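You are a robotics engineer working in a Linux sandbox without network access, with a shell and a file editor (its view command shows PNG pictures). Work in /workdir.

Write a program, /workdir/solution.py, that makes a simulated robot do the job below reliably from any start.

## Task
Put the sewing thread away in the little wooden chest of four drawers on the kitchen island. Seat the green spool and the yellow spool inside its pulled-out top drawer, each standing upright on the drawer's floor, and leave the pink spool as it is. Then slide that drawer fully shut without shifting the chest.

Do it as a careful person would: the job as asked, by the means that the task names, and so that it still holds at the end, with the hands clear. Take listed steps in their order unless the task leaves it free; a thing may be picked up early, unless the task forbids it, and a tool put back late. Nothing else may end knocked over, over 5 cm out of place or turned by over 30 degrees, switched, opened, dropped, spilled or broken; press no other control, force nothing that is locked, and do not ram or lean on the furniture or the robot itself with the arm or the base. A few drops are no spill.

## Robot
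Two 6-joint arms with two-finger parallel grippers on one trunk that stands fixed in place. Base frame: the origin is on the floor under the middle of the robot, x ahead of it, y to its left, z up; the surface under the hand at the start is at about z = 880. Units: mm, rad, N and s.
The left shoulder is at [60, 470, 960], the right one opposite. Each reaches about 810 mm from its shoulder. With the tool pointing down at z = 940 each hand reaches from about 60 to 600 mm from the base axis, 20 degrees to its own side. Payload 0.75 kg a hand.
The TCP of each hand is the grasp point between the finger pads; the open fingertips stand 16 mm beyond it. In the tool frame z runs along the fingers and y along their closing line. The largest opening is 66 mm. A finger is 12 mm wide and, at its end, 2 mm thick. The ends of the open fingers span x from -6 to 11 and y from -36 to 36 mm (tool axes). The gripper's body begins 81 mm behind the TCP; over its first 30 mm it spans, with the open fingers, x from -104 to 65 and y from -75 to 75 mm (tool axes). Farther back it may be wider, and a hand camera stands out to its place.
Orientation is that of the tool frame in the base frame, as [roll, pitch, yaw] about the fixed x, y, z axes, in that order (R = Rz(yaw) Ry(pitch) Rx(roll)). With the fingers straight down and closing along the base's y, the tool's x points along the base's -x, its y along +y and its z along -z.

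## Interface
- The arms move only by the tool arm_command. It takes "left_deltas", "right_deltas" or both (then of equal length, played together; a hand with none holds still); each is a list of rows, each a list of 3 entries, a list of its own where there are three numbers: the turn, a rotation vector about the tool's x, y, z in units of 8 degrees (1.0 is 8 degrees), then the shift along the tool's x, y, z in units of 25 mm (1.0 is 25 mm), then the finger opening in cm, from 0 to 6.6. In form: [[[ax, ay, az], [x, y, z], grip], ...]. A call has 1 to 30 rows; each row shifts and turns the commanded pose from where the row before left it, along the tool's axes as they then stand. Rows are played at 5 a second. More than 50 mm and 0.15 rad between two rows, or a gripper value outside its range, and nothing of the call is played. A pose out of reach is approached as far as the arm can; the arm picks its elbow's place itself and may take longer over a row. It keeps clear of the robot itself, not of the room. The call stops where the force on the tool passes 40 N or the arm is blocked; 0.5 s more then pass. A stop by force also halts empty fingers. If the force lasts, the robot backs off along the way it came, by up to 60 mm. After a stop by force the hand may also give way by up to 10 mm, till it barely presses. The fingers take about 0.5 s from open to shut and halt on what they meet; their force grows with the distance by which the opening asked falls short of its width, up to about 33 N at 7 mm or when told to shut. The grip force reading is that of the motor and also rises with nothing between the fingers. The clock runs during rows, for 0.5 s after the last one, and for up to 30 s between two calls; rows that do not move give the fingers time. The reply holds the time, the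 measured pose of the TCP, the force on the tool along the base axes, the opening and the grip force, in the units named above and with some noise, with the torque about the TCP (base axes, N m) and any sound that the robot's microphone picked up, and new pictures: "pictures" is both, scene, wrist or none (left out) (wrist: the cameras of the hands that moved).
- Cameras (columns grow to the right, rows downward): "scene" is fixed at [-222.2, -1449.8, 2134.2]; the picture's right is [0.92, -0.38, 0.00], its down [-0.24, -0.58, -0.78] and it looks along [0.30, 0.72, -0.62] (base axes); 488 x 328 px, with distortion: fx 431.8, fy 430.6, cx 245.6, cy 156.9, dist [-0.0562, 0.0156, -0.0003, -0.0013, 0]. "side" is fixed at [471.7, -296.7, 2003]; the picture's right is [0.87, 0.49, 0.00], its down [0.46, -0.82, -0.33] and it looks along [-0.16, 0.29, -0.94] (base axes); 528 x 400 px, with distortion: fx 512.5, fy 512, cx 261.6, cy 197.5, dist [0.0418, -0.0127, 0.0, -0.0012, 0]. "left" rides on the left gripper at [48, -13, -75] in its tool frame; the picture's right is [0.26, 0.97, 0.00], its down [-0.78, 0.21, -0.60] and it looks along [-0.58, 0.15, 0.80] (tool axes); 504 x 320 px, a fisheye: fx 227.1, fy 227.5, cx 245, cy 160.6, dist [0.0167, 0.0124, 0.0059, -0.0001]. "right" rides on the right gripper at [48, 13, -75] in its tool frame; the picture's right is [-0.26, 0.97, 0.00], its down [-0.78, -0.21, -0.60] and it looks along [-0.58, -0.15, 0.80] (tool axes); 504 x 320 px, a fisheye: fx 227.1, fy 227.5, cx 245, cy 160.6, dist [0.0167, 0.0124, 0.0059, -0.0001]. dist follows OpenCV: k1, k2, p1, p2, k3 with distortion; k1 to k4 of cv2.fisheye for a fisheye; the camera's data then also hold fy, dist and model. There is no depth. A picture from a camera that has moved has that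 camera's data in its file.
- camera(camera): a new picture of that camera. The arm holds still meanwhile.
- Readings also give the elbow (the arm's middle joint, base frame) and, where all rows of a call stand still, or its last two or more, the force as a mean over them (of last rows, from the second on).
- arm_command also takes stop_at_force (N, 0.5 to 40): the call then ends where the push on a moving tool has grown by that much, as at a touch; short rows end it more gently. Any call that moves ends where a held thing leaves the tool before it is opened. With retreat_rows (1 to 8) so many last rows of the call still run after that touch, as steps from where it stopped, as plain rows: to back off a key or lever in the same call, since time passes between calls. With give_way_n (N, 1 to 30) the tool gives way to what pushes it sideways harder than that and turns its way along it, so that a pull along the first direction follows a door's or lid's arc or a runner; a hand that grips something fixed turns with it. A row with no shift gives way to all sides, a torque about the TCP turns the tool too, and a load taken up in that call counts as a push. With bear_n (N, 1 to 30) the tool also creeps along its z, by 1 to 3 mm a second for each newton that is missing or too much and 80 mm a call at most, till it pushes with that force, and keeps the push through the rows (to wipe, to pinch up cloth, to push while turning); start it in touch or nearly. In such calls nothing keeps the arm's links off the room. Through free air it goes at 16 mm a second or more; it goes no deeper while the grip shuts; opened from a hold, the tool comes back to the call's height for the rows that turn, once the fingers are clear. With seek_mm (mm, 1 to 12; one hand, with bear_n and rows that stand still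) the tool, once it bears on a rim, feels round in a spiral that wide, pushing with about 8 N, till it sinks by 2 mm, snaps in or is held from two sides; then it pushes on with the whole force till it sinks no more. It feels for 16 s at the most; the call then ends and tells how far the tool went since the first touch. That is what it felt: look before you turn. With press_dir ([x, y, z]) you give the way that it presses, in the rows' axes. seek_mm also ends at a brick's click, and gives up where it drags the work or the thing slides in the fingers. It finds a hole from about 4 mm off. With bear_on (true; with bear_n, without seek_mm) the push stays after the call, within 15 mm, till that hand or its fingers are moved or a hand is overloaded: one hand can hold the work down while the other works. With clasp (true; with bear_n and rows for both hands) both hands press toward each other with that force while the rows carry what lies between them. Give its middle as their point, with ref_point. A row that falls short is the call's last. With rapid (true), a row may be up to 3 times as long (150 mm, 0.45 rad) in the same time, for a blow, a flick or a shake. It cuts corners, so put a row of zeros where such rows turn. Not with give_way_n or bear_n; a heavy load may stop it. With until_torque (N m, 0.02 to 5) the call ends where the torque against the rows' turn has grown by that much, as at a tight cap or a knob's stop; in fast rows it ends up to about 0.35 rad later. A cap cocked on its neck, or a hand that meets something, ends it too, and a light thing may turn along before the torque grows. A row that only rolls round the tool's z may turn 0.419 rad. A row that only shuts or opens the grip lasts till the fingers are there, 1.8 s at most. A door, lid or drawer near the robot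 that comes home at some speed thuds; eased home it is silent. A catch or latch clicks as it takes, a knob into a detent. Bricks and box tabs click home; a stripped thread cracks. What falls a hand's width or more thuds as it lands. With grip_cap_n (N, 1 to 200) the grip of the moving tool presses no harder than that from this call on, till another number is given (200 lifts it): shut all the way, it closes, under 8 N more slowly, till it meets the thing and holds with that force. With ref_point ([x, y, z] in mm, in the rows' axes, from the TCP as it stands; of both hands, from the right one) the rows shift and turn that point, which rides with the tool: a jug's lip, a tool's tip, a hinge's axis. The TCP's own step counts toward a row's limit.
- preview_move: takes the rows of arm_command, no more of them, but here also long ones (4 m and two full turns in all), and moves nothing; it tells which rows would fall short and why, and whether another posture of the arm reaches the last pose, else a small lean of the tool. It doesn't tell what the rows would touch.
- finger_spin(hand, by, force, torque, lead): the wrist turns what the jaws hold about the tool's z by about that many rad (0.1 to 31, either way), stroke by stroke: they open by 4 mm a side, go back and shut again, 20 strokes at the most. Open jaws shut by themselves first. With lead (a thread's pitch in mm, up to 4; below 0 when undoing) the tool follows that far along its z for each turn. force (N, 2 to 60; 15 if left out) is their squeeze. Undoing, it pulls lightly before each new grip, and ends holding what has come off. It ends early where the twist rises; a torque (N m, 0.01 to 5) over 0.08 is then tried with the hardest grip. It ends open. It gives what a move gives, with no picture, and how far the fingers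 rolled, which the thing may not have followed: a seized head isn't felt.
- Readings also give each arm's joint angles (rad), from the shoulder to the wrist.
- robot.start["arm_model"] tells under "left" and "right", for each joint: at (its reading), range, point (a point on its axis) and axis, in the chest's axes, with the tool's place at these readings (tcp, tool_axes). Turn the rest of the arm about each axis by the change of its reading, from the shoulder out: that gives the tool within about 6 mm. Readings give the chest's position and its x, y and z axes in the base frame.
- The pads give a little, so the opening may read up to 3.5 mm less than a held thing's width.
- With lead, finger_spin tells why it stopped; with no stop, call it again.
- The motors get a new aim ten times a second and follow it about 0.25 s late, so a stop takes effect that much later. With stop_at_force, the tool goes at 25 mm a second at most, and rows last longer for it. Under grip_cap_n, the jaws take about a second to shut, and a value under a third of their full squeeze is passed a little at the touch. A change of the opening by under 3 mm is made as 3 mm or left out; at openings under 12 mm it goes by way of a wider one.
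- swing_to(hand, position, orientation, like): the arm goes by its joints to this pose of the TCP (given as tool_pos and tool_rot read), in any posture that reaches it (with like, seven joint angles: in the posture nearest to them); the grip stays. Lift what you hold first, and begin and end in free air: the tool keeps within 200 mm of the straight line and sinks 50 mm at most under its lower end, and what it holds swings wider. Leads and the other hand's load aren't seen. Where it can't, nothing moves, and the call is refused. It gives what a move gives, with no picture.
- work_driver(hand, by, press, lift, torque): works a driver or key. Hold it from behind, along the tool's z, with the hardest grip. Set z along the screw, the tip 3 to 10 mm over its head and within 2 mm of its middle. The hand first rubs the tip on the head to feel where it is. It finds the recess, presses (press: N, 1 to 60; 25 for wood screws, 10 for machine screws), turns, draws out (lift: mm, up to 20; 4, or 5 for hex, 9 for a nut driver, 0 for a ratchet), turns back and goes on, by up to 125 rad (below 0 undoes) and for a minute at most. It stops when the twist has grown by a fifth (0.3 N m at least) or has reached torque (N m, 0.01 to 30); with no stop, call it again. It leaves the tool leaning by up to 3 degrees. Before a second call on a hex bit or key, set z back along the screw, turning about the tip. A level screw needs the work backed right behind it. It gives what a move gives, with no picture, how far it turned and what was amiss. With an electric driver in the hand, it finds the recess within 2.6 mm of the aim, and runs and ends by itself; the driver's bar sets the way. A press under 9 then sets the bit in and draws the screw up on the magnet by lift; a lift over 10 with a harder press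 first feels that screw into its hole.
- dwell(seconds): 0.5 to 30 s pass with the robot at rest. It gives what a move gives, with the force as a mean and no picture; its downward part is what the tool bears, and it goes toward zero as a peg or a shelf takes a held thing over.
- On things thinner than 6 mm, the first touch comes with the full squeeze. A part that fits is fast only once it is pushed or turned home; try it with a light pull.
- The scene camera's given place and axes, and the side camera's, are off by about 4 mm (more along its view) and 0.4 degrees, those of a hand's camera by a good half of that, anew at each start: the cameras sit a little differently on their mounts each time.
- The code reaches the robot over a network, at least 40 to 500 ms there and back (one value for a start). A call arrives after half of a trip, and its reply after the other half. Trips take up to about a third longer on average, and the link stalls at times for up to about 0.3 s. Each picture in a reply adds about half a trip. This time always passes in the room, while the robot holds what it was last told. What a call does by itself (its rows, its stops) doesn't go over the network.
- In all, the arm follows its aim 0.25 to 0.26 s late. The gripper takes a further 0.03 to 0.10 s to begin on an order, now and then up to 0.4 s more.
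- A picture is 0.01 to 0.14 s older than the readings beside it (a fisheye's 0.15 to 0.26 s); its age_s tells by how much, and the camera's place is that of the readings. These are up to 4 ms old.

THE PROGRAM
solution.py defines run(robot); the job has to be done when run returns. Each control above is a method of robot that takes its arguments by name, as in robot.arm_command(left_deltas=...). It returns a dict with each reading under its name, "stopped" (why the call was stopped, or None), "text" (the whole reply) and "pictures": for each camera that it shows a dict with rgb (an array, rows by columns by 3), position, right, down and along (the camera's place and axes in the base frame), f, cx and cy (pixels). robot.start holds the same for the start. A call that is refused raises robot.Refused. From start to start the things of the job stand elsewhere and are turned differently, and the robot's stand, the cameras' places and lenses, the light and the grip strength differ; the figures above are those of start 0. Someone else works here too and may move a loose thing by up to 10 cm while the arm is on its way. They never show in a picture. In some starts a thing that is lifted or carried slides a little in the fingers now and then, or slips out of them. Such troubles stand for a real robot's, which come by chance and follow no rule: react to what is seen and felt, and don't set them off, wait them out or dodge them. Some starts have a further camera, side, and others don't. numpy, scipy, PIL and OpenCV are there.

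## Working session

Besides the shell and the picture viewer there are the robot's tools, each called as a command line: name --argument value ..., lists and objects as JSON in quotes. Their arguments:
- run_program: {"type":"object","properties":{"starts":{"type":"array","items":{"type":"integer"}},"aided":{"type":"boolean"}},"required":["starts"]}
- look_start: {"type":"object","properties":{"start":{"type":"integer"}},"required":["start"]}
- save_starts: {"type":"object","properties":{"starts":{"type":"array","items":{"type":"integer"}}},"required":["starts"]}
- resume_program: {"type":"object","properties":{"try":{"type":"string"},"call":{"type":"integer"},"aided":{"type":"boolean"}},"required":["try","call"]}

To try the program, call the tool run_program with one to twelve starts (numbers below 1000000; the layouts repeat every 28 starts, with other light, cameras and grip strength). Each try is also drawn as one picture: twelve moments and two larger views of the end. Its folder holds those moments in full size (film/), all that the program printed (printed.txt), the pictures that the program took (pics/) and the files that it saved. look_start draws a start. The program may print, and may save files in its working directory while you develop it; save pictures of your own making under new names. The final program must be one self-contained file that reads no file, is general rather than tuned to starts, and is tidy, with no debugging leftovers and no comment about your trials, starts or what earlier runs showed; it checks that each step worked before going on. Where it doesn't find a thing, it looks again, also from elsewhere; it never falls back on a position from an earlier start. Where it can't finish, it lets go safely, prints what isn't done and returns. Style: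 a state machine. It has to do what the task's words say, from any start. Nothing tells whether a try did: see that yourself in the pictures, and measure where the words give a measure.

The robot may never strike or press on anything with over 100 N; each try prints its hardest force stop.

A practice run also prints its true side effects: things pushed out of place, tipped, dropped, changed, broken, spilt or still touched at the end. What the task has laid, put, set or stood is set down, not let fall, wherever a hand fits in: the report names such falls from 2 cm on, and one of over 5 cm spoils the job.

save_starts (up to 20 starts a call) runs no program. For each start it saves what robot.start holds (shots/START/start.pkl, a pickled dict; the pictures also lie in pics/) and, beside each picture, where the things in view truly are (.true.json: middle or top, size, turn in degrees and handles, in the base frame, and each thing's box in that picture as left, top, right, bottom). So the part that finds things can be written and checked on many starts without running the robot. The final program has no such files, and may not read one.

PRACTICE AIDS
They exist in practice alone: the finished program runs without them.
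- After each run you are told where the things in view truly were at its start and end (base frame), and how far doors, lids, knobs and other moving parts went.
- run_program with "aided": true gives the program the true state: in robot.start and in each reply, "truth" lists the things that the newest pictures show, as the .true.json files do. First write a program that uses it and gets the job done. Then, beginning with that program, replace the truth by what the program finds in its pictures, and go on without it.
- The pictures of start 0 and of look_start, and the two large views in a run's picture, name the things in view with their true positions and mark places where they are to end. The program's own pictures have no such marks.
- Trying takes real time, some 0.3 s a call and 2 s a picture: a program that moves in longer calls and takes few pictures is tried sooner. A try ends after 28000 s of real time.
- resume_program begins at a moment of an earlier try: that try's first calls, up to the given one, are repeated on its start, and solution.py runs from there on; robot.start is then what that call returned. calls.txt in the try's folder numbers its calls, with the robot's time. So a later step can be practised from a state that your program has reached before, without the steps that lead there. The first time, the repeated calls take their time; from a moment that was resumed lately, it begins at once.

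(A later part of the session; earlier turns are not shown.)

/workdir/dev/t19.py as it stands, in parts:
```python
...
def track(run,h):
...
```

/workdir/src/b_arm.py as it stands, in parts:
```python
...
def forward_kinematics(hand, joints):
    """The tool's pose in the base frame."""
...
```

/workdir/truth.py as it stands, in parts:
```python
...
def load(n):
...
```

```bash
cd /workdir && cat src/f_spool.py src/g_plan.py
```

```text
# ------------------------------------------------------------------------------- seeing the spools

SPOOL_RADIUS, SPOOL_HALF, THREAD_RADIUS, THREAD_HALF, RIM_HALF, BORE_RADIUS = 14.0, 21.5, 12.0, 15.8, 17.8, 3.2
CIRCLE = np.array([[np.cos(a), np.sin(a), 0] for a in np.linspace(0, 2 * np.pi, 24, endpoint=False)])
# Thread, inner and outer rim of the flange, and bore, at each end of a spool.
SPOOL_RINGS = np.array([[CIRCLE * radius + end * height * UP for radius, height in (
    (THREAD_RADIUS, THREAD_HALF), (SPOOL_RADIUS, RIM_HALF), (SPOOL_RADIUS, SPOOL_HALF),
    (BORE_RADIUS, SPOOL_HALF))] for end in (-1, 1)])
PATCH, FINE = 64, 4
GOOD_OVERLAP = 0.55


@dataclass
class Sighting:
    """A spool as fitted to a picture. Its pose has the origin in its middle and z along its axis."""
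    pose: np.ndarray
    overlap: float
    misfit: float


def thread_colour(view, colour):
    """From 0 to 1, how much each pixel looks like thread of that colour."""
    red, green, blue = np.moveaxis(np.log(cv2.GaussianBlur(view.rgb, (0, 0), 0.6) + 10), -1, 0)
    to_green, from_blue = green - red, green - blue
    if colour == "green":
        strength = (np.minimum(to_green, from_blue) - 0.08) / 0.2
    elif colour == "yellow":
        strength = (from_blue + 2 * np.minimum(to_green, -0.1) - 6 * np.maximum(to_green, 0) - 0.5) / 0.35
    else:
        strength = (-to_green - 1.5 * np.maximum(from_blue, 0) - 0.28) / 0.2
    return np.clip(strength + 0.5, 0, 1) * (view.free > 0)


class Patch:
    """The part of a picture about a spool, enlarged or shrunk to a set size."""

    def __init__(self, view, thread, centre):
        self.view, distance = view, length(centre - view.camera[:3, 3])
        self.scale = view.focal[0] * 2 * np.arctan(38 / distance) / PATCH
        self.corner = view.project(view.camera, centre) - self.scale * (PATCH - 1) / 2
        pixels = (self.corner + self.scale * np.stack(np.meshgrid(*[np.arange(PATCH)] * 2), -1)).astype(np.float32)
        thread, brightness, free = (cv2.remap(image.astype(np.float32), pixels, None, cv2.INTER_LINEAR)
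                                    for image in (thread, np.log(view.brightness), shrunk(view.free, 2)))
        depth = cast_rays(chest_boxes(view.slide), view.camera[:3, 3], view.rays(pixels.reshape(-1, 2)))[0]
        clear = cv2.erode((depth.reshape(PATCH, PATCH) > distance - 18).astype(np.uint8), np.ones((3, 3), np.uint8))
        dark = cv2.morphologyEx(brightness, cv2.MORPH_BLACKHAT, cv2.getStructuringElement(cv2.MORPH_ELLIPSE, (13, 13)))
        self.free, self.shown = free > 0.99, (free > 0.99) & (clear > 0)
        self.thread, self.bore = (cv2.GaussianBlur(image, (0, 0), 1.0) for image in (thread, np.clip(dark / 0.6, 0, 1)))

    def render(self, spool):
        """How much of each pixel is thread, bore and end face, were the spool at that pose."""
        pixels = self.view.project(self.view.camera, apply(spool, SPOOL_RINGS))
        rings = np.round(16 * (FINE * ((pixels - self.corner) / self.scale + 0.5) - 0.5)).astype(np.int32)
        canvas = np.zeros((PATCH * FINE, PATCH * FINE, 3), np.uint8)
        height = apply(inverse(spool), self.view.camera[:3, 3])[2]
        near = rings[int(height > 0)]
        for shape, value, least in ((rings[:, 0], (255, 0, 0), 0), (near[1:3], (0, 0, 0), THREAD_HALF),
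                                    (near[2], (0, 0, 255), SPOOL_HALF), (near[3], (0, 255, 255), SPOOL_HALF)):
            if abs(height) >= least:
                cv2.fillConvexPoly(canvas, cv2.convexHull(shape.reshape(-1, 2)), value, shift=4)
        small = cv2.resize(canvas, (PATCH, PATCH), interpolation=cv2.INTER_AREA).astype(np.float32) / 255
        return np.moveaxis(cv2.GaussianBlur(small, (0, 0), 1.0 + 0.5 / self.scale), -1, 0)

    def fit(self, guess, axes, spreads, rounds=8):
        """Fit a spool that may turn about and shift along the axes as far as the spreads say."""
        loose = np.nonzero(spreads)[0]
        moves = (np.kron(np.eye(2), axes) * spreads).T[loose]
        probes = np.array([0.04] * 3 + [0.7] * 3)[loose] / np.array(spreads)[loose]
        amounts = np.zeros(len(loose))
        for _ in range(rounds):
            thread, bore, face = self.render(nudged(guess, amounts @ moves))
            weights = np.stack([self.shown, self.shown * (face > 0.9)]) / 2.0
            misses = (np.stack([self.thread - thread, self.bore - bore]) * weights).ravel()
            slopes = np.array([((self.render(nudged(guess, (amounts + probe) @ moves))
                                 - self.render(nudged(guess, (amounts - probe) @ moves)))[:2] * weights).ravel()
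                               / (2 * probe.sum()) for probe in np.diag(probes)])
            step = np.linalg.solve(slopes @ slopes.T + np.eye(len(loose)), slopes @ misses - amounts)
            amounts += step / max(1, np.abs(step / probes).max() / 8)
            if np.abs(step / probes).max() < 0.15:
                break
        spool = nudged(guess, amounts @ moves)
        thread, bore, face = self.render(spool)
        around = cv2.dilate(thread + face, np.ones((13, 13), np.uint8)) > 0.3
        union = np.maximum(thread * self.shown, self.thread * self.free)[around].sum()
        overlap = np.minimum(thread, self.thread)[self.shown].sum() / max(union, 60.0)
        stray_bore = np.abs(self.bore - bore)[self.shown & (bore > 0.3)].sum()
        return Sighting(spool, overlap, 1 - overlap + stray_bore / max(union, 60.0))


def support_height(point, level, slide):
    """Tells whether a spool could rest at that level with its middle over the point."""
    x, y = point[:2]
    on_chest = -4 < x < CHEST_DEPTH + 4 and abs(y) < CHEST_HALF_WIDTH + 4
    if level == DRAWER_FLOOR:
        return -slide < x < DRAWER_LENGTH - slide and abs(y - DRAWER_Y) < DRAWER_INSIDE
    return on_chest if level == CHEST_HEIGHT else not on_chest and -260 < x < 215 and abs(y) < 500


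def find_spool(view, colour):
    """The best sighting of a spool that stands or lies on the table, in the drawer or on the chest."""
    thread, eye, sightings = thread_colour(view, colour), view.camera[:3, 3], []
    _, _, stats, middles = cv2.connectedComponentsWithStats((thread > 0.5).astype(np.uint8))
    for area, middle in sorted(zip(stats[1:, cv2.CC_STAT_AREA], middles[1:].tolist()), reverse=True)[:14]:
        ray = view.rays(np.array(middle))
        for level in (0.0, DRAWER_FLOOR, CHEST_HEIGHT):
            distance = (level + 18 - eye[2]) / min(ray[2], -0.05)
            centre = eye + ray * distance
            size = area * (distance / view.focal[0]) ** 2
            if distance < 40 or area < 12 or not 40 < size < 1900 or not support_height(centre, level, view.slide):
                continue
            patch = Patch(view, thread, centre)
            standing = pose(np.eye(3), [*centre[:2], level + SPOOL_HALF])
            sightings.append(patch.fit(standing, np.eye(3), [0, 0, 0, 30, 30, 0.7]))
            if sightings[-1].misfit > 0.2:
                for yaw in np.arange(4) * np.pi / 4:
                    lying = pose(rot_z(yaw) @ rot_y(np.pi / 2), [*centre[:2], level + SPOOL_RADIUS])
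                    sightings.append(patch.fit(lying, np.eye(3), [0, 0, 1, 30, 30, 0.7], 6))
                    sightings[-1].misfit += distance / 2500
    best = min(sightings, key=lambda sighting: sighting.misfit, default=None)
    return best if best and best.overlap > GOOD_OVERLAP else None
# ------------------------------------------------------------------------------------- planning

AMPLE_ROOM, LEAST_ROOM = 12.0, 3.0
GRASP_OPENING, RELEASE_OPENING = 50.0, 37.0
PAD = np.array([3.5, 0.0, 8.0])  # the spot between the finger pads that takes a spool's axis
GRASP_ABOVE_MIDDLE = 11.0
FRONT_RESERVE = 62.0  # how far behind the drawer's front the first spool should stand
STANDING_TILTS, LYING_TILTS = range(0, 46, 5), range(-50, 61, 5)
DETOUR_COST = 3.0  # the room that is worth setting a spool down and taking it anew
CRUISE_Z = CHEST_HEIGHT + 12
STAGING_SPOTS = list(product(range(-90, -29, 30), (-230, -200, -170, 190, 220, 250)))


@dataclass
class Hold:
    """How a hand holds a spool: the tool's tilt that stands it upright, and its middle in the tool frame."""
    tilt: float
    middle: np.ndarray

    @property
    def pose(self):
        return pose(leaning(0, self.tilt).T, self.middle)

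    def tool(self, heading, centre, lying=False):
        axes = leaning(heading, self.tilt - np.copysign(90, self.tilt) * lying)
        return pose(axes, centre - axes @ self.middle)


@dataclass
class Place:
    """A tool pose that takes or leaves a spool, the room about the hand there, and its worth."""
    heading: float
    centre: np.ndarray
    lying: bool
    room: float
    worth: float


def is_lying(spool):
    return abs(spool[2, 2]) < 0.7


def standing_hold(tilt):
    return Hold(tilt, PAD - GRASP_ABOVE_MIDDLE * leaning(0, tilt)[2])


def hand_points(opening, hold=None):
    """Points on a hand in the tool frame, and which of them belong to a spool that it holds."""
    points = np.concatenate([finger_outline(opening).reshape(-1, 3), BODY_POINTS])
    load = apply(hold.pose, SPOOL_RINGS[:, 2, ::2]).reshape(-1, 3) if hold else np.zeros((0, 3))
    return np.concatenate([points, load]), np.arange(len(points) + len(load)) >= len(points)


class Planner:
    """Finds tool poses and paths that one arm can reach and that keep clear of chest and spools."""

    def __init__(self, calibration, hand, spools):
        self.calibration, self.hand, self.spools = calibration, hand, list(spools)
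        self.boxes = chest_boxes(calibration.slide)
        self.shoulder = apply(inverse(calibration.chest), SHOULDERS[hand])

    def room(self, tools, body):
        """The least gap between the hand and its surroundings at each pose, up to an ample one."""
        (points, loaded), tools = body, np.asarray(tools)
        points = points @ tools[:, :3, :3].transpose(0, 2, 1) + tools[:, None, :3, 3]
        points[:, loaded, 2] += AMPLE_ROOM  # a held spool may rest on what is under it
        gaps = points[..., 2].min(1, initial=AMPLE_ROOM)
        lowest, highest = points.min(0) - AMPLE_ROOM, points.max(0) + AMPLE_ROOM

        def near(low, high):
            return points[:, np.all((lowest < high) & (highest > low), 1)]

        for box in self.boxes:
            close = near(box.low, box.high)
            gaps = np.minimum(gaps, length(close - close.clip(box.low, box.high)).min(1, initial=1e6))
        for spool in self.spools:
            local = apply(inverse(spool), near(spool[:3, 3] - 26, spool[:3, 3] + 26))
            outside = np.maximum([length(local[..., :2]) - SPOOL_RADIUS, np.abs(local[..., 2]) - SPOOL_HALF], 0)
            gaps = np.minimum(gaps, np.hypot(*outside).min(1, initial=1e6))
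        return gaps

    def spare_reach(self, tool):
        return FULL_STRETCH - length(tool[..., :3, 3] - WRIST_TO_TCP * tool[..., :3, 2] - self.shoulder)

    def reaches(self, tool):
        joints = self.calibration.joints(self.hand, tool)
        return self.spare_reach(tool) > -0.5 and np.all((JOINT_RANGES[0] < joints) & (joints < JOINT_RANGES[1]))

    def leaned(self, tool):
        """The tool, leaned about its TCP as far as it takes to bring the wrist within reach."""
        outward = tool[:3, 3] - self.shoulder
        allowed = (outward @ outward + WRIST_TO_TCP**2 - FULL_STRETCH**2) / (2 * WRIST_TO_TCP * length(outward))
        excess = np.arccos(np.clip(unit(outward) @ tool[:3, 2], -1, 1)) - np.arccos(np.clip(allowed, -1, 1))
        return pose(turn(max(excess, 0) * unit(np.cross(tool[:3, 2], outward))) @ tool[:3, :3], tool[:3, 3])

    def line(self, start, end):
        step = difference(end, start)
        count = int(length(step[3:]) / 8) + 1
        return [self.leaned(nudged(start, step * share)) for share in np.linspace(0, 1, count + 1)[1:]]

    def sweep(self, start, end):
        """The poses on the way between two, when all joints move evenly."""
        first, last = (self.calibration.joints(self.hand, tool) for tool in (start, end))
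        count = int(np.abs(last - first).max() / 0.02) + 1
        return [self.calibration.tool(self.hand, joints) for joints in np.linspace(first, last, count + 1)[1:]]

    def way_out(self, tool, body):
        """The roomiest way up from a pose: first a draw back within the fingers' plane, then straight up."""
        back = unit(np.cross(UP, tool[:3, 1]))
        back = back * (1 if back @ tool[:3, 2] < 0 else -1)
        rise = CRUISE_Z - apply(tool, body[0])[:, 2].min()
        ways = []
        for draw in (0, 15, 30, 50, 70) if rise > 0 else ():
            corner = shifted(tool, draw * back + min(38, rise) * UP)
            legs = self.line(tool, corner), self.line(corner, shifted(corner, max(rise - 38, 0) * UP))
            ways.append((self.room(legs[0] + legs[1], body).min() + self.room(legs[1], body).min() - draw / 25, legs))
        return max(ways, key=lambda way: way[0])[1] if ways else ([tool], [tool])

    def route(self, start, end, body):
        """A clear path between two poses: direct if there is room, or else over the chest."""
        direct, ends = self.sweep(start, end), self.room([start, end], body).min()
        if self.room(direct, body).min() > ends - 1:
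            return direct
        rise, fall = (sum(self.way_out(tool, body), []) for tool in (start, end))
        paths = []
        for extra in (0, 15, 30, 60):
            tops = [self.leaned(shifted(way[-1], extra * UP)) for way in (rise, fall)]
            paths.append(rise + self.sweep(rise[-1], tops[0]) + self.sweep(*tops)
                         + self.sweep(tops[1], fall[-1]) + fall[::-1] + [end])
            if self.room(paths[-1], body).min() > ends - 1:
                break
        return max(paths, key=lambda path: self.room(path, body).min())

    def places(self, hold, headings, centres, lying, body, favour=0.0):
        """For each heading that can be reached, the best of the given spots for a spool so held."""
        centres, found = np.array(centres, float), []
        for heading in headings:
            tools = np.tile(hold.tool(heading, np.zeros(3), lying), (len(centres), 1, 1))
            tools[:, :3, 3] += centres
            near = np.nonzero(self.spare_reach(tools) > 0)[0]
            if len(near) and self.reaches(tools[near[0]]):
                rooms = self.room(tools[near], body)
                worths = rooms + np.broadcast_to(favour, len(centres))[near]
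                best = near[worths.argmax()]
                wrist = self.calibration.joints(self.hand, tools[best])[[3, 5]]
                found.append(Place(heading, centres[best], lying, rooms[worths.argmax()], worths.max() - length(wrist)))
        return max(found, key=lambda place: place.worth, default=None)

    def drawer_place(self, hold, last):
        """The best spot in the open drawer; unless it is the last spool, one that leaves room for another."""
        slide, margin = self.calibration.slide, SPOOL_RADIUS + 5
        spots = np.array([[x, y, DRAWER_FLOOR + SPOOL_HALF] for x in np.arange(-slide + margin, -margin, 4)
                          for y in np.arange(-DRAWER_INSIDE + margin + 2, DRAWER_INSIDE - margin, 4) + DRAWER_Y])
        favour = 0.0 if last else 0.3 * np.minimum(spots[:, 0] + slide - FRONT_RESERVE, 0)
        return self.places(hold, range(-100, 101, 10), spots, False, hand_points(RELEASE_OPENING, hold), favour)

    def table_place(self, hold):
        """A clear spot on the table from which the spool can be taken anew, standing if that can be."""
        body = hand_points(GRASP_OPENING, hold)
        for lying, height in ((False, SPOOL_HALF), (True, SPOOL_RADIUS)):
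            spots = [[x, y, height] for x, y in STAGING_SPOTS if (y > 0) == (self.hand == "left")]
            place = self.places(hold, range(-180, 180, 15), spots, lying, body)
            if place and place.room > LEAST_ROOM:
                return place
        return None

    def grasp(self, spool, tilt):
        """The best way to take a spool with the tool at that tilt, as (hold, place)."""
        if is_lying(spool):
            along = np.degrees(np.arctan2(spool[1, 2], spool[0, 2]))
            hold, headings = Hold(tilt - np.copysign(90, tilt), PAD), (along, along + 180)
        else:
            hold, headings = standing_hold(tilt), range(-180, 180, 10)
        return hold, self.places(hold, headings, [spool[:3, 3]], is_lying(spool), hand_points(GRASP_OPENING))


@dataclass
class Plan:
    hand: str
    hold: Hold
    take: Place
    to_drawer: bool
    worth: float


def plan_transfer(calibration, spool, others, last):
    """Choose the hand and the grasp that leave most room both in taking a spool and in seating it.

    Where no grasp serves for both, the spool is first moved to a clear spot on the table.
    """
    planners = [Planner(calibration, hand, others) for hand in HANDS]
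    seats = {}
    for planner, tilt in product(planners, STANDING_TILTS):
        place = planner.drawer_place(standing_hold(tilt), last)
        if place and place.room > LEAST_ROOM:
            seats[planner.hand, tilt] = place.worth
    plans = []
    for planner, tilt in product(planners, LYING_TILTS if is_lying(spool) else STANDING_TILTS):
        hold, take = planner.grasp(spool, tilt)
        if not seats or not take or take.room < LEAST_ROOM:
            continue
        across = 3.0 * ((spool[1, 3] > 0) != (planner.hand == "left"))
        if not is_lying(spool) and (planner.hand, tilt) in seats:
            seat = seats[planner.hand, tilt]
            plans.append(Plan(planner.hand, hold, take, True, min(take.worth, seat) + 0.1 * (take.worth + seat) - across))
        staging = planner.table_place(hold)
        if staging:
            seat = max(seats.values())
            worth = min(take.worth, seat) + 0.1 * (take.worth + seat) - across
            plans.append(Plan(planner.hand, hold, take, False, worth - DETOUR_COST - 20 * staging.lying))
    return max(plans, key=lambda plan: plan.worth, default=None)
```

```bash
cd /workdir && cat src/h_rig.py build.py dev/hook.py dev/exp1.py dev/exp2.py dev/lib.py dev/t19.py
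```

```text
# ---------------------------------------------------------------------------------- moving the arms

JOINT_SLACK = np.array([0.002, 0.012, 0.006, 0.0005, 0.003, 0.002])  # the command's lead over a moving joint
FAST, STEADY, SLOW = 24.0, 12.0, 5.0  # mm a row
ROWS_A_CALL = 30


class Stopped(Exception):
    """A move ended early."""


def reported_tool(reply, hand):
    return pose(Rotation.from_euler("xyz", reply[f"{hand}_tool_rot"]).as_matrix(), reply[f"{hand}_tool_pos"])


def reported_camera(picture):
    return pose(np.c_[picture["right"], picture["down"], picture["along"]], picture["position"])


class Arm:
    """One arm: its readings, its camera, and moves to true poses in the chest's frame."""

    def __init__(self, robot, calibration, hand):
        self.robot, self.calibration, self.hand = robot, calibration, hand
        tool = reported_tool(robot.start, hand)
        self.joints, self.lead = inverse_kinematics(hand, tool), np.zeros(6)
        self.opening = self.grip = min(robot.start[f"{hand}_opening"], FULLY_OPEN)
        self.mount, self.mount_known = inverse(tool) @ reported_camera(robot.start["pictures"][hand]), False

    @property
    def tool(self):
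        return self.calibration.tool(self.hand, self.joints)

    def command(self, rows, **options):
        reply = self.robot.arm_command(**{f"{self.hand}_deltas": rows}, pictures="none", **options)
        joints = inverse_kinematics(self.hand, reported_tool(reply, self.hand))
        self.calibration.arm_moved(self.hand, joints - self.joints)
        self.joints, self.opening = joints, reply[f"{self.hand}_opening"]
        if reply["stopped"]:
            raise Stopped(reply["stopped"])

    def set_grip(self, *openings):
        self.grip = openings[-1]
        self.command([[[0, 0, 0], [0, 0, 0], opening / 10] for opening in openings])

    def follow(self, path, pace):
        """Go along a path of tool poses. The command leads each joint by what its friction takes."""
        path = [self.tool, *path]
        steps = np.array([difference(b, a) for a, b in zip(path, path[1:])])
        marks = np.r_[0, np.cumsum(np.maximum(length(steps[:, 3:]), 220 * length(steps[:, :3])))]
        count = int(marks[-1] / pace) + 1
        joints = np.array([self.calibration.joints(self.hand, tool) for tool in path])
        stations = np.stack([np.interp(np.linspace(0, marks[-1], count + 1)[1:], marks, joint) for joint in joints.T], 1)
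        for part in np.array_split(stations, -(-count // ROWS_A_CALL)):
            rows, here, aim = [], self.joints, forward_kinematics(self.hand, self.joints + self.lead)
            for station in part:
                self.lead, here = np.clip(self.lead + 10 * (station - here), -JOINT_SLACK, JOINT_SLACK), station
                previous, aim = aim, forward_kinematics(self.hand, station + self.lead)
                step = inverse(previous) @ aim
                rows.append([(turn_vector(step[:3, :3]) / np.radians(8)).tolist(), (step[:3, 3] / 25).tolist(), self.grip / 10])
            self.command(rows)
            self.lead = np.clip(self.lead + here - self.joints, -JOINT_SLACK, JOINT_SLACK)

    def settle(self, target, tolerance=1.2, tries=3):
        """Correct the last millimetres."""
        for _ in range(tries):
            if length(difference(target, self.tool)[3:]) > tolerance:
                self.follow([target], SLOW)

    def look(self, held=None):
        """Take a picture and fit the chest in it, leaving out a held spool's part of it."""
        picture = self.robot.camera(camera=self.hand)["pictures"][self.hand]
        if not self.mount_known and self.opening > FULLY_OPEN - 2:
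            mount = measure_mount(View(picture, self.mount, self.opening))
            self.mount, self.mount_known = (self.mount, False) if mount is None else (mount, True)
        view = View(picture, self.mount, self.opening, held)
        view.chest_seen = self.calibration.observe(view, self.hand, self.joints)
        return view
import sys,glob
parts=[f for f in sorted(glob.glob('/workdir/src/*.py'))]
extra=sys.argv[1:]
if any('exp' in e for e in extra): parts=[p for p in parts if '_job' not in p]
open('/workdir/solution.py','w').write('\n\n'.join(open(f).read() for f in parts+['/workdir/dev/'+e+'.py' for e in extra]))
# development wrapper: logs every call and draws what was fitted
import pickle, time as _time
np.set_printoptions(precision=1, suppress=True, linewidth=170)
class _Logged:
    def __init__(s,robot): s.robot=robot; s.start=robot.start; s.Refused=robot.Refused; s.log=[('start',{},robot.start)]; s.ims=[]; s.last=robot.start; s.views=[]
    def __getattr__(s,name):
        f=getattr(s.robot,name)
        def call(**kw):
            r=f(**kw); s.log.append((name,kw,r))
            if 'left_tool_pos' in r: s.last=r
            if r.get('truth'): s.truth=r['truth']
            if r.get('stopped'): print('STOP',len(s.log)-1,r['stopped'])
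            if 'sound' in r.get('text',''): print('SOUND',len(s.log)-1,[l for l in r['text'].split('\n') if 'sound' in l])
            return r
        return call
    def note(s,v,arm):
        im=cv2.resize(v.rgb.astype(np.uint8)[...,::-1],None,fx=2,fy=2,interpolation=cv2.INTER_CUBIC)
        fr=cv2.resize(v.backdrop,None,fx=2,fy=2); im[cv2.morphologyEx(fr,cv2.MORPH_GRADIENT,np.ones((2,2),np.uint8))>0]=(255,0,255)
        e=visible_edges(v.slide,v.camera[:3,3]); px,al,no=v.edge_pixels(v.camera,e); k=look_up(v.backdrop,px)>0
        if k.any():
            off,h=v.nearest_steps(px[k],al[k],no[k],2)
            for u,g in zip(px[k],(abs(off)<.9)&(h>.04)): cv2.circle(im,tuple(np.round(u*2+.5).astype(int)),2,(0,255,0) if g else (0,0,255),-1)
        cv2.putText(im,'%d c%d'%(len(s.ims),len(s.log)-1),(8,34),0,1.1,(0,255,255),2)
        tr=''
        t=s.log[-1][2].get('truth')
        if t:
            c=[x for x in s.start['truth'] if 'sewing chest' in x['name']][0]['centre']; o=np.array([c[0]-80,c[1],880])
            tr=' '.join('%s%s'%((np.array(x['centre'])-o).astype(int).tolist(),'t%d'%x['tilt'] if x['tilt'] else '') for x in t if 'spool' in x['name'] and 'centre' in x).replace(', ',',')+''.join(' slide %.1f'%x['now'] for x in t if x['name']=='thread drawer' and 'now' in x and x['now']<111.5)+''.join(' chest %s'%(np.array(x['centre'])-c) for x in t if 'sewing chest' in x['name'] and np.any(np.array(x['centre'])!=c))
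        print('  view %d c%d %s %s %d/%d slide %.1f'%(len(s.ims),len(s.log)-1,arm.hand[0],'ok' if v.chest_seen else 'NO',v.fit.matched,v.fit.expected,v.fit.slide),difference(v.fit.camera,v.camera)[3:],tr)
        v.im=im; s.ims.append(im); s.views.append(dict(call=len(s.log)-1,hand=arm.hand,mount=v.mount,camera=v.camera,slide=v.slide,opening=v.opening))
    def note_spool(s,v,P,col=(255,0,0)):
        for ring in (v.project(v.camera,apply(P,SPOOL_RINGS[:,[2,3]]))).reshape(-1,24,2):
            cv2.polylines(v.im,[np.round((ring*2+.5)*16).astype(np.int32)],True,col,1,cv2.LINE_AA,4)
_run=run
def run(robot):
    L=_Logged(robot); globals()['DEV']=L
    try: _run(L)
    finally:
        for _,_,r in L.log:
            for k in ('scene','side'): r.get('pictures',{}).pop(k,None)
        pickle.dump((L.log,L.views),open('log.pkl','wb'))
        for i,im in enumerate(L.ims): cv2.imwrite('fit%02d.jpg'%i,im)
def run(robot):
    C=Calibration(); A={h:Arm(robot,C,h) for h in HANDS}; L,R=A['left'],A['right']; robot.arms=A; spools={}
    C.state[:2]=450,0
    def go(arm,T,hold=None,pace=FAST,others=None):
        P=Planner(C,arm.hand,spools.values()); arm.follow(P.route(arm.tool,T,hand_points(arm.opening,hold)),pace); rep('go',arm,T)
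    def rep(tag,arm,T):
        d=difference(arm.tool,T); print(tag,arm.hand,np.degrees(d[:3]).round(1),d[3:].round(1))
    def see(arm,held=None):
        v=arm.look(held); robot.note(v,arm)
        return v
    PARK={'left':pose(leaning(-20,10),[-190,340,250]),'right':pose(leaning(20,10),[-190,-340,250])}
    go(R,pose(leaning(30,10),[-170,-250,230]))
    go(L,pose(leaning(-25,8),[-150,110,260]))
    for arm in (L,R):
        v=see(arm)
        for col in ('green','yellow','pink'):
            s=find_spool(v,col)
            if s: print(col,s.pose[:3,3],s.pose[:3,2],s.overlap); spools[col]=s.pose
    spools['pink']=pose(np.eye(3),[1,58,101])
    go(L,PARK['left']); go(R,pose(leaning(40,10),[-130,-170,190])); v=see(R); s=find_spool(v,'green'); spools['green']=s.pose if s else spools['green']
    for col in ('green','yellow'):
        for attempt in range(3):
            sp=spools.pop(col); plan=plan_transfer(C,sp,spools.values(),col=='yellow'); arm=A[plan.hand]; hold=plan.hold; print(col,plan)
            P=Planner(C,arm.hand,spools.values()); T=hold.tool(plan.take.heading,sp[:3,3]); arm.grip=GRASP_OPENING
            leg=P.way_out(T,hand_points(GRASP_OPENING))[0]
            go(arm,leg[-1]); v=see(arm); s=find_spool(v,col); print('standoff',s.pose[:3,3],s.overlap,s.misfit); robot.note_spool(v,s.pose); spools[col]=s.pose
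            if length(s.pose[:3,3]-sp[:3,3])<10: break
        sp=spools.pop(col); T=hold.tool(plan.take.heading,sp[:3,3]); leg=P.way_out(T,hand_points(GRASP_OPENING))[0]
        arm.follow(leg[::-1]+[T],SLOW*1.6); rep('down',arm,T); arm.settle(T); rep('settled',arm,T)
        v=see(arm); s=find_spool(v,col); print('at grasp',s.pose[:3,3],s.overlap,s.misfit); robot.note_spool(v,s.pose)
        arm.set_grip(40,34,29,24,18); print('opening',arm.opening)
        v=see(arm,hold.pose); robot.note_spool(v,arm.tool@hold.pose)
        place=P.drawer_place(hold,col=='yellow'); print(place); T=hold.tool(place.heading,place.centre); body=hand_points(arm.opening,hold)
        leg=P.way_out(T,body)[0]; top=P.leaned(shifted(T,55*UP))
        go(arm,top,hold,STEADY); print('opening',arm.opening); v=see(arm,hold.pose)
        pa=Patch(v,thread_colour(v,col),apply(arm.tool,hold.middle)); s=pa.fit(arm.tool@hold.pose,arm.tool[:3,:3],[.03,.3,0,6,1,6]); H=inverse(arm.tool)@s.pose
        print('in hand',H[:3,3]-hold.middle,np.degrees(np.arctan2(-H[0,2],-H[2,2]))-hold.tilt,s.overlap,s.misfit); robot.note_spool(v,s.pose)
        mid=P.leaned(shifted(T,20*UP)); arm.settle(top); rep('top',arm,top); arm.follow(P.line(top,mid),SLOW); rep('mid',arm,mid); v=see(arm,hold.pose); robot.note_spool(v,arm.tool@hold.pose)
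        arm.follow(P.line(arm.tool,T),SLOW*.7); rep('placed',arm,T); v=see(arm,hold.pose); robot.note_spool(v,arm.tool@hold.pose)
        arm.set_grip(27,32,RELEASE_OPENING); v=see(arm); robot.note_spool(v,arm.tool@hold.pose)
        legs=P.way_out(arm.tool,hand_points(RELEASE_OPENING)); arm.follow(legs[0],SLOW); arm.grip=66; arm.follow(legs[1],STEADY)
        v=see(arm); s=find_spool(v,col); print('after',s and (s.pose[:3,3],s.pose[:3,2],s.overlap,s.misfit)); spools[col]=pose(np.eye(3),place.centre)
        go(arm,PARK[arm.hand])
    go(R,pose(leaning(65,20),[-100,-140,150])); see(R)
    L.grip=44; push=lambda slide:pose(leaning(0,45),np.array([-slide-FRONT_BOARD,DRAWER_Y,100])-leaning(0,45)@[0,0,16])
    go(L,push(125)); see(L); L.settle(push(122))
    for sl in (110,100,60,25,12,6,3,0,-3,-6):
        C.loosen(0,30); L.follow(Planner(C,'left',[]).line(L.tool,push(sl)),SLOW); rep('push %d'%sl,L,push(sl)); C.state[4]=min(112,max(0,sl)); v=see(R); print('   ',robot.last['left_ft_force'],robot.last['text'].split('\n')[-1][:100])
    L.follow([push(40)],SLOW); see(R); see(L)
def run(robot):
    C=Calibration(); A={h:Arm(robot,C,h) for h in HANDS}; L,R=A['left'],A['right']; C.state[:2]=450,0
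    def go(arm,T): arm.follow(Planner(C,arm.hand,[]).sweep(arm.tool,T),FAST)
    go(L,pose(leaning(-20,10),[-190,340,250]))
    def dwell(t):
        r=robot.dwell(seconds=t); R.joints=inverse_kinematics('right',reported_tool(r,'right'))
    for T in (pose(leaning(30,20),[-130,-250,150]),pose(leaning(55,30),[-130,-20,210]),pose(leaning(60,30),[-110,20,210])):
        go(R,T); print(Planner(C,'right',[]).spare_reach(T)); dwell(.5); dwell(2); dwell(5)
        Rt=T[:3,:3]
        for d,n in ((UP,4),(-Rt[:,0]*[1,1,0],1.5),(Rt[:,1],2)):
            for sgn in [-1]*7+[1]*14+[-1]*7:
                R.command([[[0,0,0],(Rt.T@d*n*sgn/25).tolist(),6.6]])
            dwell(3)
import glob, sys, pickle, json, time
sys.path[:0]=['/workdir','/workdir/dev']
for _f in sorted(glob.glob('/workdir/src/*.py')): exec(compile(open(_f).read(),_f,'exec'))
np.set_printoptions(precision=2, suppress=True, linewidth=170)
from mont import mont
def read_tool(r,h): return pose(Rotation.from_euler('xyz',r[h+'_tool_rot']).as_matrix(), r[h+'_tool_pos'])
def campose(p): return pose(np.c_[p['right'],p['down'],p['along']],p['position'])
def draw(v,s=2,cam=None,slide=112):
    im=cv2.resize(v.rgb.astype(np.uint8)[...,::-1],None,fx=s,fy=s,interpolation=cv2.INTER_CUBIC)
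    fr=cv2.resize(v.free,None,fx=s,fy=s); im[cv2.morphologyEx(fr,cv2.MORPH_GRADIENT,np.ones((2,2),np.uint8))>0]=(255,0,255)
    cam=v.camera if cam is None else cam
    if cam is not None:
        e=visible_edges(slide,cam[:3,3]); px,al,no=v.edge_pixels(cam,e); k=look_up(v.backdrop,px)>0
        off,h=v.nearest_steps(px[k],al[k],no[k],2)
        for u,g in zip(px[k],(abs(off)<.9)&(h>.04)): cv2.circle(im,tuple(np.round((u+.5)*s-.5).astype(int)),1,(0,255,0) if g else (0,0,255),-1)
    return im
def draw_spool(im,v,P,s,col=(255,0,0)):
    for ring in (v.project(v.camera,apply(P,SPOOL_RINGS[:,[2,3]]))).reshape(-1,24,2):
        cv2.polylines(im,[np.round(((ring+.5)*s-.5)*16).astype(np.int32)],True,col,1,cv2.LINE_AA,4)
    return im
def loadviews():
    V=[]
    for d in pickle.load(open('/workdir/v/views.pkl','rb')):
        v=View.__new__(View); v.__dict__=d; v.slide=112.; V.append(v)
    return V
from lib import *
def track(run,h):
    log,_=pickle.load(open(f'/workdir/runs/{run}/log.pkl','rb')); T=read_tool(log[0][2],h); q=inverse_kinematics(h,T); qc=q; out=[]
    for i,(name,kw,r) in enumerate(log):
        if name=='arm_command' and h+'_deltas' in kw:
            seq=[qc]
            for w,d,g in kw[h+'_deltas']:
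                T=T@pose(turn(np.radians(8)*np.array(w)),25*np.array(d)); seq.append(inverse_kinematics(h,T))
            q2=inverse_kinematics(h,read_tool(r,h)); out.append((i,np.array(seq),q,q2,r)); q=q2; qc=seq[-1]
    return out
if __name__=='__main__':
  np.set_printoptions(precision=0,suppress=True,linewidth=200)
  for i,seq,q,q2,r in track(sys.argv[1],sys.argv[2]):
    print(i,len(seq)-1,'dcmd',(seq[-1]-seq[0])[[0,1,2,4]]*1e3,'last',(seq[-1]-seq[-2])[[0,1,2,4]]*1e3,'dq',(q2-q)[[0,1,2,4]]*1e3,'lead',(seq[-1]-q2)*1e3,np.array(r[sys.argv[2]+'_ft_force']),'q',np.degrees(q2[:3]))
```

```bash
cd /workdir/dev && cat > t20.py <<'EOF'
from t19 import *
import matplotlib
EOF
cat > t20.py <<'EOF'
from t19 import *
np.set_printoptions(precision=1,suppress=True,linewidth=200)
log,_=pickle.load(open('/workdir/runs/007_start11/log.pkl','rb'))
tr=track('007_start11','right')
prev=None
for i,seq,q,q2,r in tr:
    Tc=forward_kinematics('right',seq[-1]); Ta=forward_kinematics('right',q2)
    print(i,len(seq)-1,'dcmd',((seq[-1]-seq[0])*1e3)[[0,1,2,4]],'dq',((q2-q)*1e3)[[0,1,2,4]],'lead',((seq[-1]-q2)*1e3),'err',Ta[:3,3]-Tc[:3,3])
EOF
python3 t20.py | awk 'NR<=90' | cut -c1-170
```

```text
2 7 dcmd [-301.7 -508.   817.3 -669.4] dq [-305.8 -499.4  819.3 -668.9] lead [  4.1  -8.6  -2.  -13.8  -0.6   5. ] err [-0.7  0.7 -3.9]
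6 1 dcmd [ -0.    2.2  11.5 -13.6] dq [  1.   -4.9  13.6 -16.3] lead [ 3.1 -1.6 -4.2 -6.4  2.1  2.9] err [-0.5 -0.3 -2. ]
7 1 dcmd [ -0.    2.4  11.3 -13.7] dq [-2.  -0.1  7.4 -9.3] lead [  5.1   0.9  -0.3 -11.   -2.3   8.5] err [-0.6 -0.3 -0.1]
8 1 dcmd [ -0.    2.6  11.2 -13.7] dq [  0.6   0.3   6.1 -10.6] lead [  4.5   3.2   4.8 -12.   -5.4   8.2] err [-0.4  0.2  2.3]
9 1 dcmd [ -0.    2.8  11.  -13.8] dq [  0.1  -0.9  14.7 -14.8] lead [  4.4   7.    1.1 -12.5  -4.4   7.6] err [-1.2 -0.3  2.3]
10 1 dcmd [ -0.    3.   10.9 -13.8] dq [  0.   -0.1   9.4 -15.4] lead [  4.4  10.1   2.6 -12.6  -2.8   9.1] err [-0.8  0.1  4. ]
11 1 dcmd [ -0.    3.2  10.7 -13.9] dq [  0.4   0.5   7.9 -13.4] lead [  4.   12.8   5.4 -12.1  -3.3   8.1] err [-0.4  0.5  5.9]
12 1 dcmd [ -0.    3.4  10.6 -13.9] dq [ -0.6   1.3  13.1 -14.5] lead [  4.6  14.8   2.9 -12.5  -2.7   9. ] err [-0.7 -0.   5.7]
13 1 dcmd [  0.   -3.4 -10.6  13.9] dq [-0.9  0.9  0.4  7.5] lead [  5.5  10.5  -8.1 -13.9   3.7  10.3] err [-1.8 -1.   0.7]
14 1 dcmd [  0.   -3.2 -10.7  13.9] dq [ 0.6 -0.3 -6.7 12.5] lead [  4.9   7.7 -12.1 -11.9   5.    7.1] err [-2.2 -1.5 -1.6]
15 1 dcmd [  0.   -3.  -10.9  13.8] dq [  1.    0.9 -12.6  14.2] lead [  4.    3.8 -10.4  -9.2   4.6   3.5] err [-1.7 -1.2 -2.3]
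16 1 dcmd [  0.   -2.8 -11.   13.8] dq [-0.4 -1.2 -6.5 10.8] lead [  4.4   2.1 -14.9  -8.4   7.6   4.8] err [-1.8 -1.7 -4.3]
17 1 dcmd [  0.   -2.6 -11.2  13.7] dq [ -0.9   0.2 -15.6  17.1] lead [  5.3  -0.8 -10.4 -10.1   4.3   5.6] err [-1.3 -1.2 -3.9]
18 1 dcmd [  0.   -2.4 -11.3  13.7] dq [  0.7  -0.6 -10.   13.8] lead [  4.6  -2.6 -11.8  -8.9   4.1   3. ] err [-1.5 -1.3 -5. ]
19 1 dcmd [  0.   -2.2 -11.5  13.6] dq [  0.2   1.  -12.8  14.1] lead [  4.4  -5.8 -10.4  -8.2   3.7   2.2] err [-1.  -1.  -5.6]
20 1 dcmd [  0.   -2.1 -11.6  13.6] dq [ -0.3  -0.2 -11.7  13.8] lead [  4.7  -7.6 -10.3  -8.7   3.5   2.5] err [-0.9 -0.9 -6.2]
21 1 dcmd [  0.   -1.9 -11.8  13.6] dq [-0.4 -1.1 -8.5 11.5] lead [  5.   -8.3 -13.5  -9.2   5.5   2.7] err [-1.1 -1.  -7.5]
22 1 dcmd [  0.   -1.7 -11.9  13.5] dq [ -0.4  -0.1 -13.9  14.9] lead [  5.4  -9.9 -11.5  -9.5   4.1   3.1] err [-0.8 -0.8 -7.4]
23 1 dcmd [  0.   -1.5 -12.   13.5] dq [  0.6  -2.6 -10.6  11.3] lead [  4.9  -8.7 -13.   -8.7   6.3   2.1] err [-0.7 -0.7 -7.4]
24 1 dcmd [  0.   -1.3 -12.2  13.5] dq [ -0.3  -0.2 -12.7  14.8] lead [  5.2  -9.8 -12.5  -9.3   5.    2.5] err [-0.7 -0.7 -7.7]
25 1 dcmd [  0.   -1.1 -12.3  13.4] dq [  0.   -0.9 -12.9  13.8] lead [  5.2 -10.1 -11.9  -9.3   4.7   2.4] err [-0.6 -0.6 -7.6]
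26 1 dcmd [  0.   -1.  -12.5  13.4] dq [  0.2  -1.9 -13.8  14.7] lead [  5.   -9.2 -10.7  -9.    3.5   2.2] err [-0.5 -0.5 -6.9]
27 1 dcmd [ -0.    1.   12.5 -13.4] dq [ 1.1 -0.7 -0.1 -6.1] lead [ 4.  -7.5  1.9 -8.4 -3.8  2.1] err [ 0.1  0.3 -2.2]
28 1 dcmd [ -0.    1.1  12.3 -13.4] dq [ -1.3   0.2   8.8 -13.3] lead [ 5.2 -6.5  5.5 -9.7 -3.9  3.3] err [ 0.7  0.6 -0.6]
29 1 dcmd [ -0.    1.3  12.2 -13.5] dq [ -0.3  -0.6  13.6 -13.1] lead [  5.5  -4.6   4.1 -10.7  -4.3   6. ] err [ 0.3  0.3 -0.5]
30 1 dcmd [ -0.    1.5  12.  -13.5] dq [  1.1   0.   15.3 -16.2] lead [  4.3  -3.1   0.9 -10.   -1.6   4.6] err [-0.2  0.3 -1. ]
31 1 dcmd [ -0.    1.7  11.9 -13.5] dq [ -0.6  -0.2   9.7 -12. ] lead [  4.9  -1.2   3.  -12.5  -3.1   7.7] err [-0.3  0.5  0.3]
32 1 dcmd [ -0.    1.9  11.8 -13.6] dq [  0.3  -0.3  11.2 -12.8] lead [  4.6   0.9   3.6 -12.   -3.9   7.5] err [-0.4  0.3  1.2]
33 1 dcmd [ -0.    2.1  11.6 -13.6] dq [ -1.4  -0.5  12.8 -13.7] lead [  6.    3.5   2.4 -13.8  -3.8   8. ] err [-0.6 -0.1  1.6]
35 1 dcmd [ 1.1 -4.6  4.2  0.5] dq [ 1.2  0.3  1.9 -0.6] lead [  5.9  -1.4   4.7 -11.8  -2.8   6.8] err [0.4 0.4 0.9]
36 1 dcmd [ 1.2 -4.6  4.2  0.5] dq [-0.7 -0.6  4.5 -2. ] lead [  7.7  -5.3   4.5 -13.2  -0.3   9.8] err [ 1.1  0.6 -0.4]
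37 1 dcmd [ 1.2 -4.6  4.2  0.5] dq [-1.4 -0.2  2.5  0.4] lead [ 10.3  -9.7   6.1 -15.3  -0.2  13.9] err [ 1.9  0.7 -1.3]
38 1 dcmd [ 1.2 -4.6  4.1  0.5] dq [ 1.9 -1.5  5.8  0.3] lead [  9.6 -12.8   4.5 -13.    0.    9.9] err [ 1.9  0.5 -2.8]
39 1 dcmd [ 1.2 -4.6  4.1  0.6] dq [ 0.9 -5.4  4.  -0.5] lead [  9.9 -12.    4.6 -12.6   1.1  10.1] err [ 2.2  0.5 -2.4]
40 1 dcmd [ 1.2 -4.6  4.1  0.6] dq [ 1.1 -5.8  4.3 -0.3] lead [  9.9 -10.8   4.4 -11.7   1.9   8.9] err [ 2.3  0.4 -2. ]
41 1 dcmd [ 1.2 -4.6  4.1  0.6] dq [ 3.6 -2.2  3.7 -1.2] lead [  7.5 -13.1   4.8 -10.7   3.7   6. ] err [ 2.3  1.3 -2.5]
42 1 dcmd [-1.2  4.6 -4.1 -0.6] dq [ 0.8 -0.7  0.7  0.1] lead [  5.5  -7.8   0.  -10.    3.    3.8] err [ 0.8  0.6 -2.5]
43 1 dcmd [-1.2  4.6 -4.1 -0.6] dq [ 0.5 -0.1 -0.3  0.4] lead [ 3.8 -3.2 -3.8 -9.3  2.   1.9] err [-0.5  0.  -2.4]
44 1 dcmd [-1.2  4.6 -4.1 -0.6] dq [ 0.3  0.1 -0.8  0.7] lead [ 2.3  1.3 -7.1 -8.8  0.7  0.4] err [-1.8 -0.6 -2.2]
45 1 dcmd [-1.2  4.6 -4.1 -0.5] dq [-2.5 -1.5 -0.2 -0.9] lead [  3.6   7.4 -11.1 -11.    1.1   2.8] err [-2.7 -1.5 -1.7]
46 1 dcmd [-1.2  4.6 -4.2 -0.5] dq [ 1.   0.2 -3.6  0.8] lead [  1.4  11.7 -11.6  -8.1  -0.2   1.5] err [-3.3 -1.8 -0.5]
47 1 dcmd [-1.2  4.6 -4.2 -0.5] dq [-1.7  0.7 -1.7  0.3] lead [  2.   15.5 -14.2 -10.6  -1.    3.3] err [-4.2 -2.3 -0.2]
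48 1 dcmd [-1.1  4.6 -4.2 -0.5] dq [-1.1  4.8 -4.8 -1.5] lead [  2.   15.3 -13.5  -7.8   0.    2. ] err [-3.6 -2.4  0.1]
49 1 dcmd [-1.1  4.6 -4.2 -0.4] dq [ 0.1  4.4 -3.4  1. ] lead [  0.7  15.5 -14.4  -7.9  -1.4   0.9] err [-4.3 -2.4 -0.2]
50 1 dcmd [-1.1  4.6 -4.2 -0.4] dq [-1.7  5.7 -6.4 -1.5] lead [  1.3  14.4 -12.3  -8.   -0.3   2.5] err [-3.6 -2.   0.3]
51 1 dcmd [-1.1  4.6 -4.2 -0.4] dq [-1.2  4.6 -3.7  0.9] lead [  1.4  14.3 -12.8  -8.5  -1.6   2.8] err [-3.9 -2.2 -0. ]
52 1 dcmd [-1.1  4.6 -4.3 -0.4] dq [-1.8  6.1 -6.2  0. ] lead [  2.   12.8 -10.9  -8.8  -2.    3.5] err [-3.4 -2.   0.2]
53 1 dcmd [-1.1  4.6 -4.3 -0.4] dq [-1.2  2.2 -3.9 -0.8] lead [  2.1  15.1 -11.2 -10.6  -1.6   4.6] err [-3.7 -1.9  0.8]
54 1 dcmd [-1.1  4.5 -4.3 -0.3] dq [ 0.3  4.7 -1.8 -0.5] lead [  0.8  14.9 -13.7  -8.3  -1.4   2.1] err [-4.2 -2.2 -0.1]
55 1 dcmd [-1.1  4.5 -4.3 -0.3] dq [-2.   4.  -5.   0.4] lead [  1.7  15.5 -13.  -10.9  -2.2   4.3] err [-4.3 -2.1  0.3]
56 1 dcmd [ 1.1 -4.5  4.3  0.3] dq [-0.2 -0.8  0.5 -1.7] lead [  3.   11.7  -9.2 -10.9  -0.1   5.5] err [-2.9 -1.4  0.5]
57 1 dcmd [ 1.1 -4.5  4.3  0.3] dq [ 1.2  0.6 -0.9  0.8] lead [ 2.8  6.5 -3.9 -8.9 -0.6  2.5] err [-1.5 -0.6  0.6]
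58 1 dcmd [ 1.1 -4.6  4.3  0.4] dq [-0.3 -0.1  0.8 -0.7] lead [ 4.2  2.1 -0.4 -9.4  0.5  3.9] err [-0.3 -0.   0.5]
59 1 dcmd [ 1.1 -4.6  4.3  0.4] dq [-0.  -0.4  1.  -0.6] lead [ 5.3 -2.1  2.8 -9.8  1.5  5.1] err [0.8 0.6 0.3]
60 1 dcmd [ 1.1 -4.6  4.2  0.4] dq [ 0.2 -0.3  3.4  1. ] lead [  6.2  -6.4   3.7 -10.4   0.9   6.9] err [ 1.2  0.7 -0.9]
61 1 dcmd [ 1.1 -4.6  4.2  0.4] dq [-0.9 -0.3  4.3 -1.1] lead [  8.2 -10.6   3.6 -11.4   2.4   8. ] err [ 1.9  0.7 -2.3]
62 1 dcmd [ 1.1 -4.6  4.2  0.4] dq [ 0.  -1.8  3.6  0.2] lead [  9.3 -13.4   4.3 -12.3   2.7   9.3] err [ 2.4  0.8 -3. ]
64 1 dcmd [-7.2 -1.4  1.3 -0.5] dq [-1.2 -4.4  3.4  0.8] lead [  3.3 -10.5   2.2 -10.7   1.4   4.9] err [ 0.6  1.5 -2.8]
65 1 dcmd [-7.3 -1.4  1.3 -0.5] dq [-8.4 -1.1  0.3  0.2] lead [  4.4 -10.8   3.1 -11.1   0.8   6.2] err [ 0.9  1.4 -2.6]
66 1 dcmd [-7.3 -1.3  1.2 -0.5] dq [-6.4 -1.6  0.8  0.4] lead [  3.5 -10.5   3.5 -10.8  -0.1   5.2] err [ 0.7  1.5 -2.4]
67 1 dcmd [-7.3 -1.3  1.2 -0.4] dq [-5.4 -2.4  2.6 -0.5] lead [  1.6  -9.3   2.1 -10.   -0.    3.1] err [ 0.1  1.6 -2.5]
68 1 dcmd [-7.3 -1.2  1.1 -0.4] dq [-7.2 -2.1  1.9 -0.3] lead [ 1.5 -8.5  1.4 -9.9 -0.2  3. ] err [-0.1  1.5 -2.5]
69 1 dcmd [-7.3 -1.2  1.1 -0.4] dq [-7.9  0.7 -0.4  1.2] lead [  2.1 -10.3   2.8 -10.5  -1.8   3.8] err [ 0.1  1.5 -2.7]
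70 1 dcmd [-7.4 -1.1  1.  -0.4] dq [-6.5 -2.7  1.2 -0.8] lead [ 1.2 -8.7  2.6 -9.3 -1.4  1.6] err [-0.   1.5 -2.2]
71 1 dcmd [ 7.4  1.1 -1.   0.4] dq [ 0.8 -0.7  1.  -0.5] lead [  7.8  -6.9   0.6 -13.   -0.5   6.7] err [ 0.6  0.  -2.3]
72 1 dcmd [ 7.3  1.2 -1.1  0.4] dq [ 5.2 -0.5  0.1  0.7] lead [  9.9  -5.3  -0.6 -13.8  -0.8   9.1] err [ 0.6 -0.7 -2.2]
73 1 dcmd [ 7.3  1.2 -1.1  0.4] dq [10.8  0.5  0.5 -0.4] lead [  6.4  -4.6  -2.2 -12.5   0.    5.1] err [-0.2 -0.2 -2.5]
74 1 dcmd [ 7.3  1.3 -1.2  0.4] dq [ 6.1 -1.1  1.1 -1.6] lead [  7.6  -2.1  -4.5 -12.5   2.1   6.2] err [-0.2 -0.7 -2.4]
75 1 dcmd [ 7.3  1.3 -1.2  0.5] dq [ 6.1  0.3 -0.6  0.7] lead [  8.8  -1.1  -5.2 -13.    1.8   7.6] err [-0.2 -1.1 -2.3]
76 1 dcmd [ 7.3  1.4 -1.3  0.5] dq [ 7.6 -0.7  0.3  0.9] lead [  8.5   1.   -6.7 -13.    1.4   7.3] err [-0.7 -1.5 -2.2]
77 1 dcmd [ 7.2  1.4 -1.3  0.5] dq [ 6.8 -0.5 -0.7  0.5] lead [  9.    2.9  -7.4 -13.7   1.3  10. ] err [-0.9 -1.7 -1.8]
78 1 dcmd [ 7.2  1.5 -1.4  0.5] dq [ 7.6 -1.   0.6 -1.9] lead [  8.6   5.4  -9.3 -12.8   3.8   9.3] err [-1.  -1.8 -1.5]
79 1 dcmd [ 7.2  1.5 -1.4  0.5] dq [ 5.3  0.8 -1.1  0.8] lead [ 10.5   6.1  -9.6 -12.7   3.5   9.2] err [-0.7 -2.5 -1.4]
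80 1 dcmd [ 7.2  1.6 -1.4  0.5] dq [ 6.5  0.4 -1.5  0.6] lead [ 11.1   7.2  -9.6 -12.7   3.4   9.9] err [-0.6 -2.7 -1. ]
81 1 dcmd [ 7.1  1.6 -1.5  0.6] dq [ 8.8 -1.2  0.2 -0.4] lead [  9.5  10.  -11.2 -12.3   4.3  10.1] err [-1.2 -2.6 -0.6]
82 1 dcmd [ 7.1  1.7 -1.5  0.6] dq [ 7.1  0.4 -1.4  1.6] lead [  9.5  11.3 -11.4 -12.3   3.3  10.2] err [-1.4 -2.8 -0.3]
83 1 dcmd [ 7.1  1.7 -1.6  0.6] dq [ 6.  -1.2  1.6 -2.2] lead [ 10.6  14.2 -14.5 -13.5   6.    9.9] err [-1.6 -3.3 -0.3]
84 1 dcmd [ 7.1  1.8 -1.6  0.6] dq [ 7.2  0.7 -3.2  1.2] lead [ 10.4  15.2 -12.9 -12.8   5.4   9.6] err [-1.4 -3.2  0.6]
85 1 dcmd [-7.1 -1.8  1.6 -0.6] dq [ 0.3  0.6 -1.5  1. ] lead [  3.1  12.9  -9.8 -10.1   3.9   1.5] err [-2.3 -1.3  0.9]
86 1 dcmd [-7.1 -1.7  1.6 -0.6] dq [-3.   0.5 -0.2 -0.3] lead [-1.  10.6 -8.  -7.1  3.5 -1.9] err [-2.5 -0.2  0.8]
87 1 dcmd [-7.1 -1.7  1.5 -0.6] dq [-8.8  0.4 -0.9  1.5] lead [ 0.7  8.5 -5.6 -8.8  1.5  1.4] err [-2.1 -0.2  0.8]
88 1 dcmd [-7.1 -1.6  1.5 -0.6] dq [-7.9 -0.4  0.  -0.3] lead [ 1.4  7.3 -4.2 -9.2  1.2  2.3] err [-1.7 -0.1  0.9]
89 1 dcmd [-7.2 -1.6  1.4 -0.5] dq [-7.6  0.2 -0.2 -0.6] lead [ 1.8  5.5 -2.5 -9.   1.3  1.7] err [-1.2  0.1  0.9]
90 1 dcmd [-7.2 -1.5  1.4 -0.5] dq [-6.8  0.2  0.7  0.9] lead [ 1.5  3.8 -1.8 -7.6 -0.2  1.5] err [-1.1  0.1  0.5]
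91 1 dcmd [-7.2 -1.5  1.4 -0.5] dq [-9.2 -1.   0.2  0. ] lead [ 3.5  3.3 -0.7 -8.4 -0.7  3.8] err [-0.6 -0.2  0.7]
93 11 dcmd [ 324.6  516.7 -721.9   55.2] dq [ 325.5  506.7 -705.2   51.3] lead [  2.6  13.3 -17.3  -2.7   3.2  -1.6] err [-1.1 -3.8  0.4]
97 1 dcmd [ -0.   -1.   14.8 -13.8] dq [  3.9   2.7   1.4 -12.7] lead [-1.4  9.5 -3.9  1.5  2.1 -4.6] err [-1.1 -1.   3.7]
98 1 dcmd [ -0.   -0.8  14.5 -13.7] dq [ -0.7  -0.    9.7 -10.7] lead [-0.7  8.8  0.9  1.2 -0.8 -3.7] err [-0.6 -0.8  4.9]
99 1 dcmd [ -0.   -0.6  14.2 -13.6] dq [-0.9  0.3  8.9 -9.5] lead [ 0.1  7.8  6.2 -1.7 -4.9 -1.4] err [-0.5 -0.5  6.1]
100 1 dcmd [ -0.   -0.4  13.9 -13.5] dq [  1.3  -0.7  16.3 -14.3] lead [-1.2  8.1  3.8  1.2 -4.1 -4. ] err [-0.8 -0.6  5.4]
```

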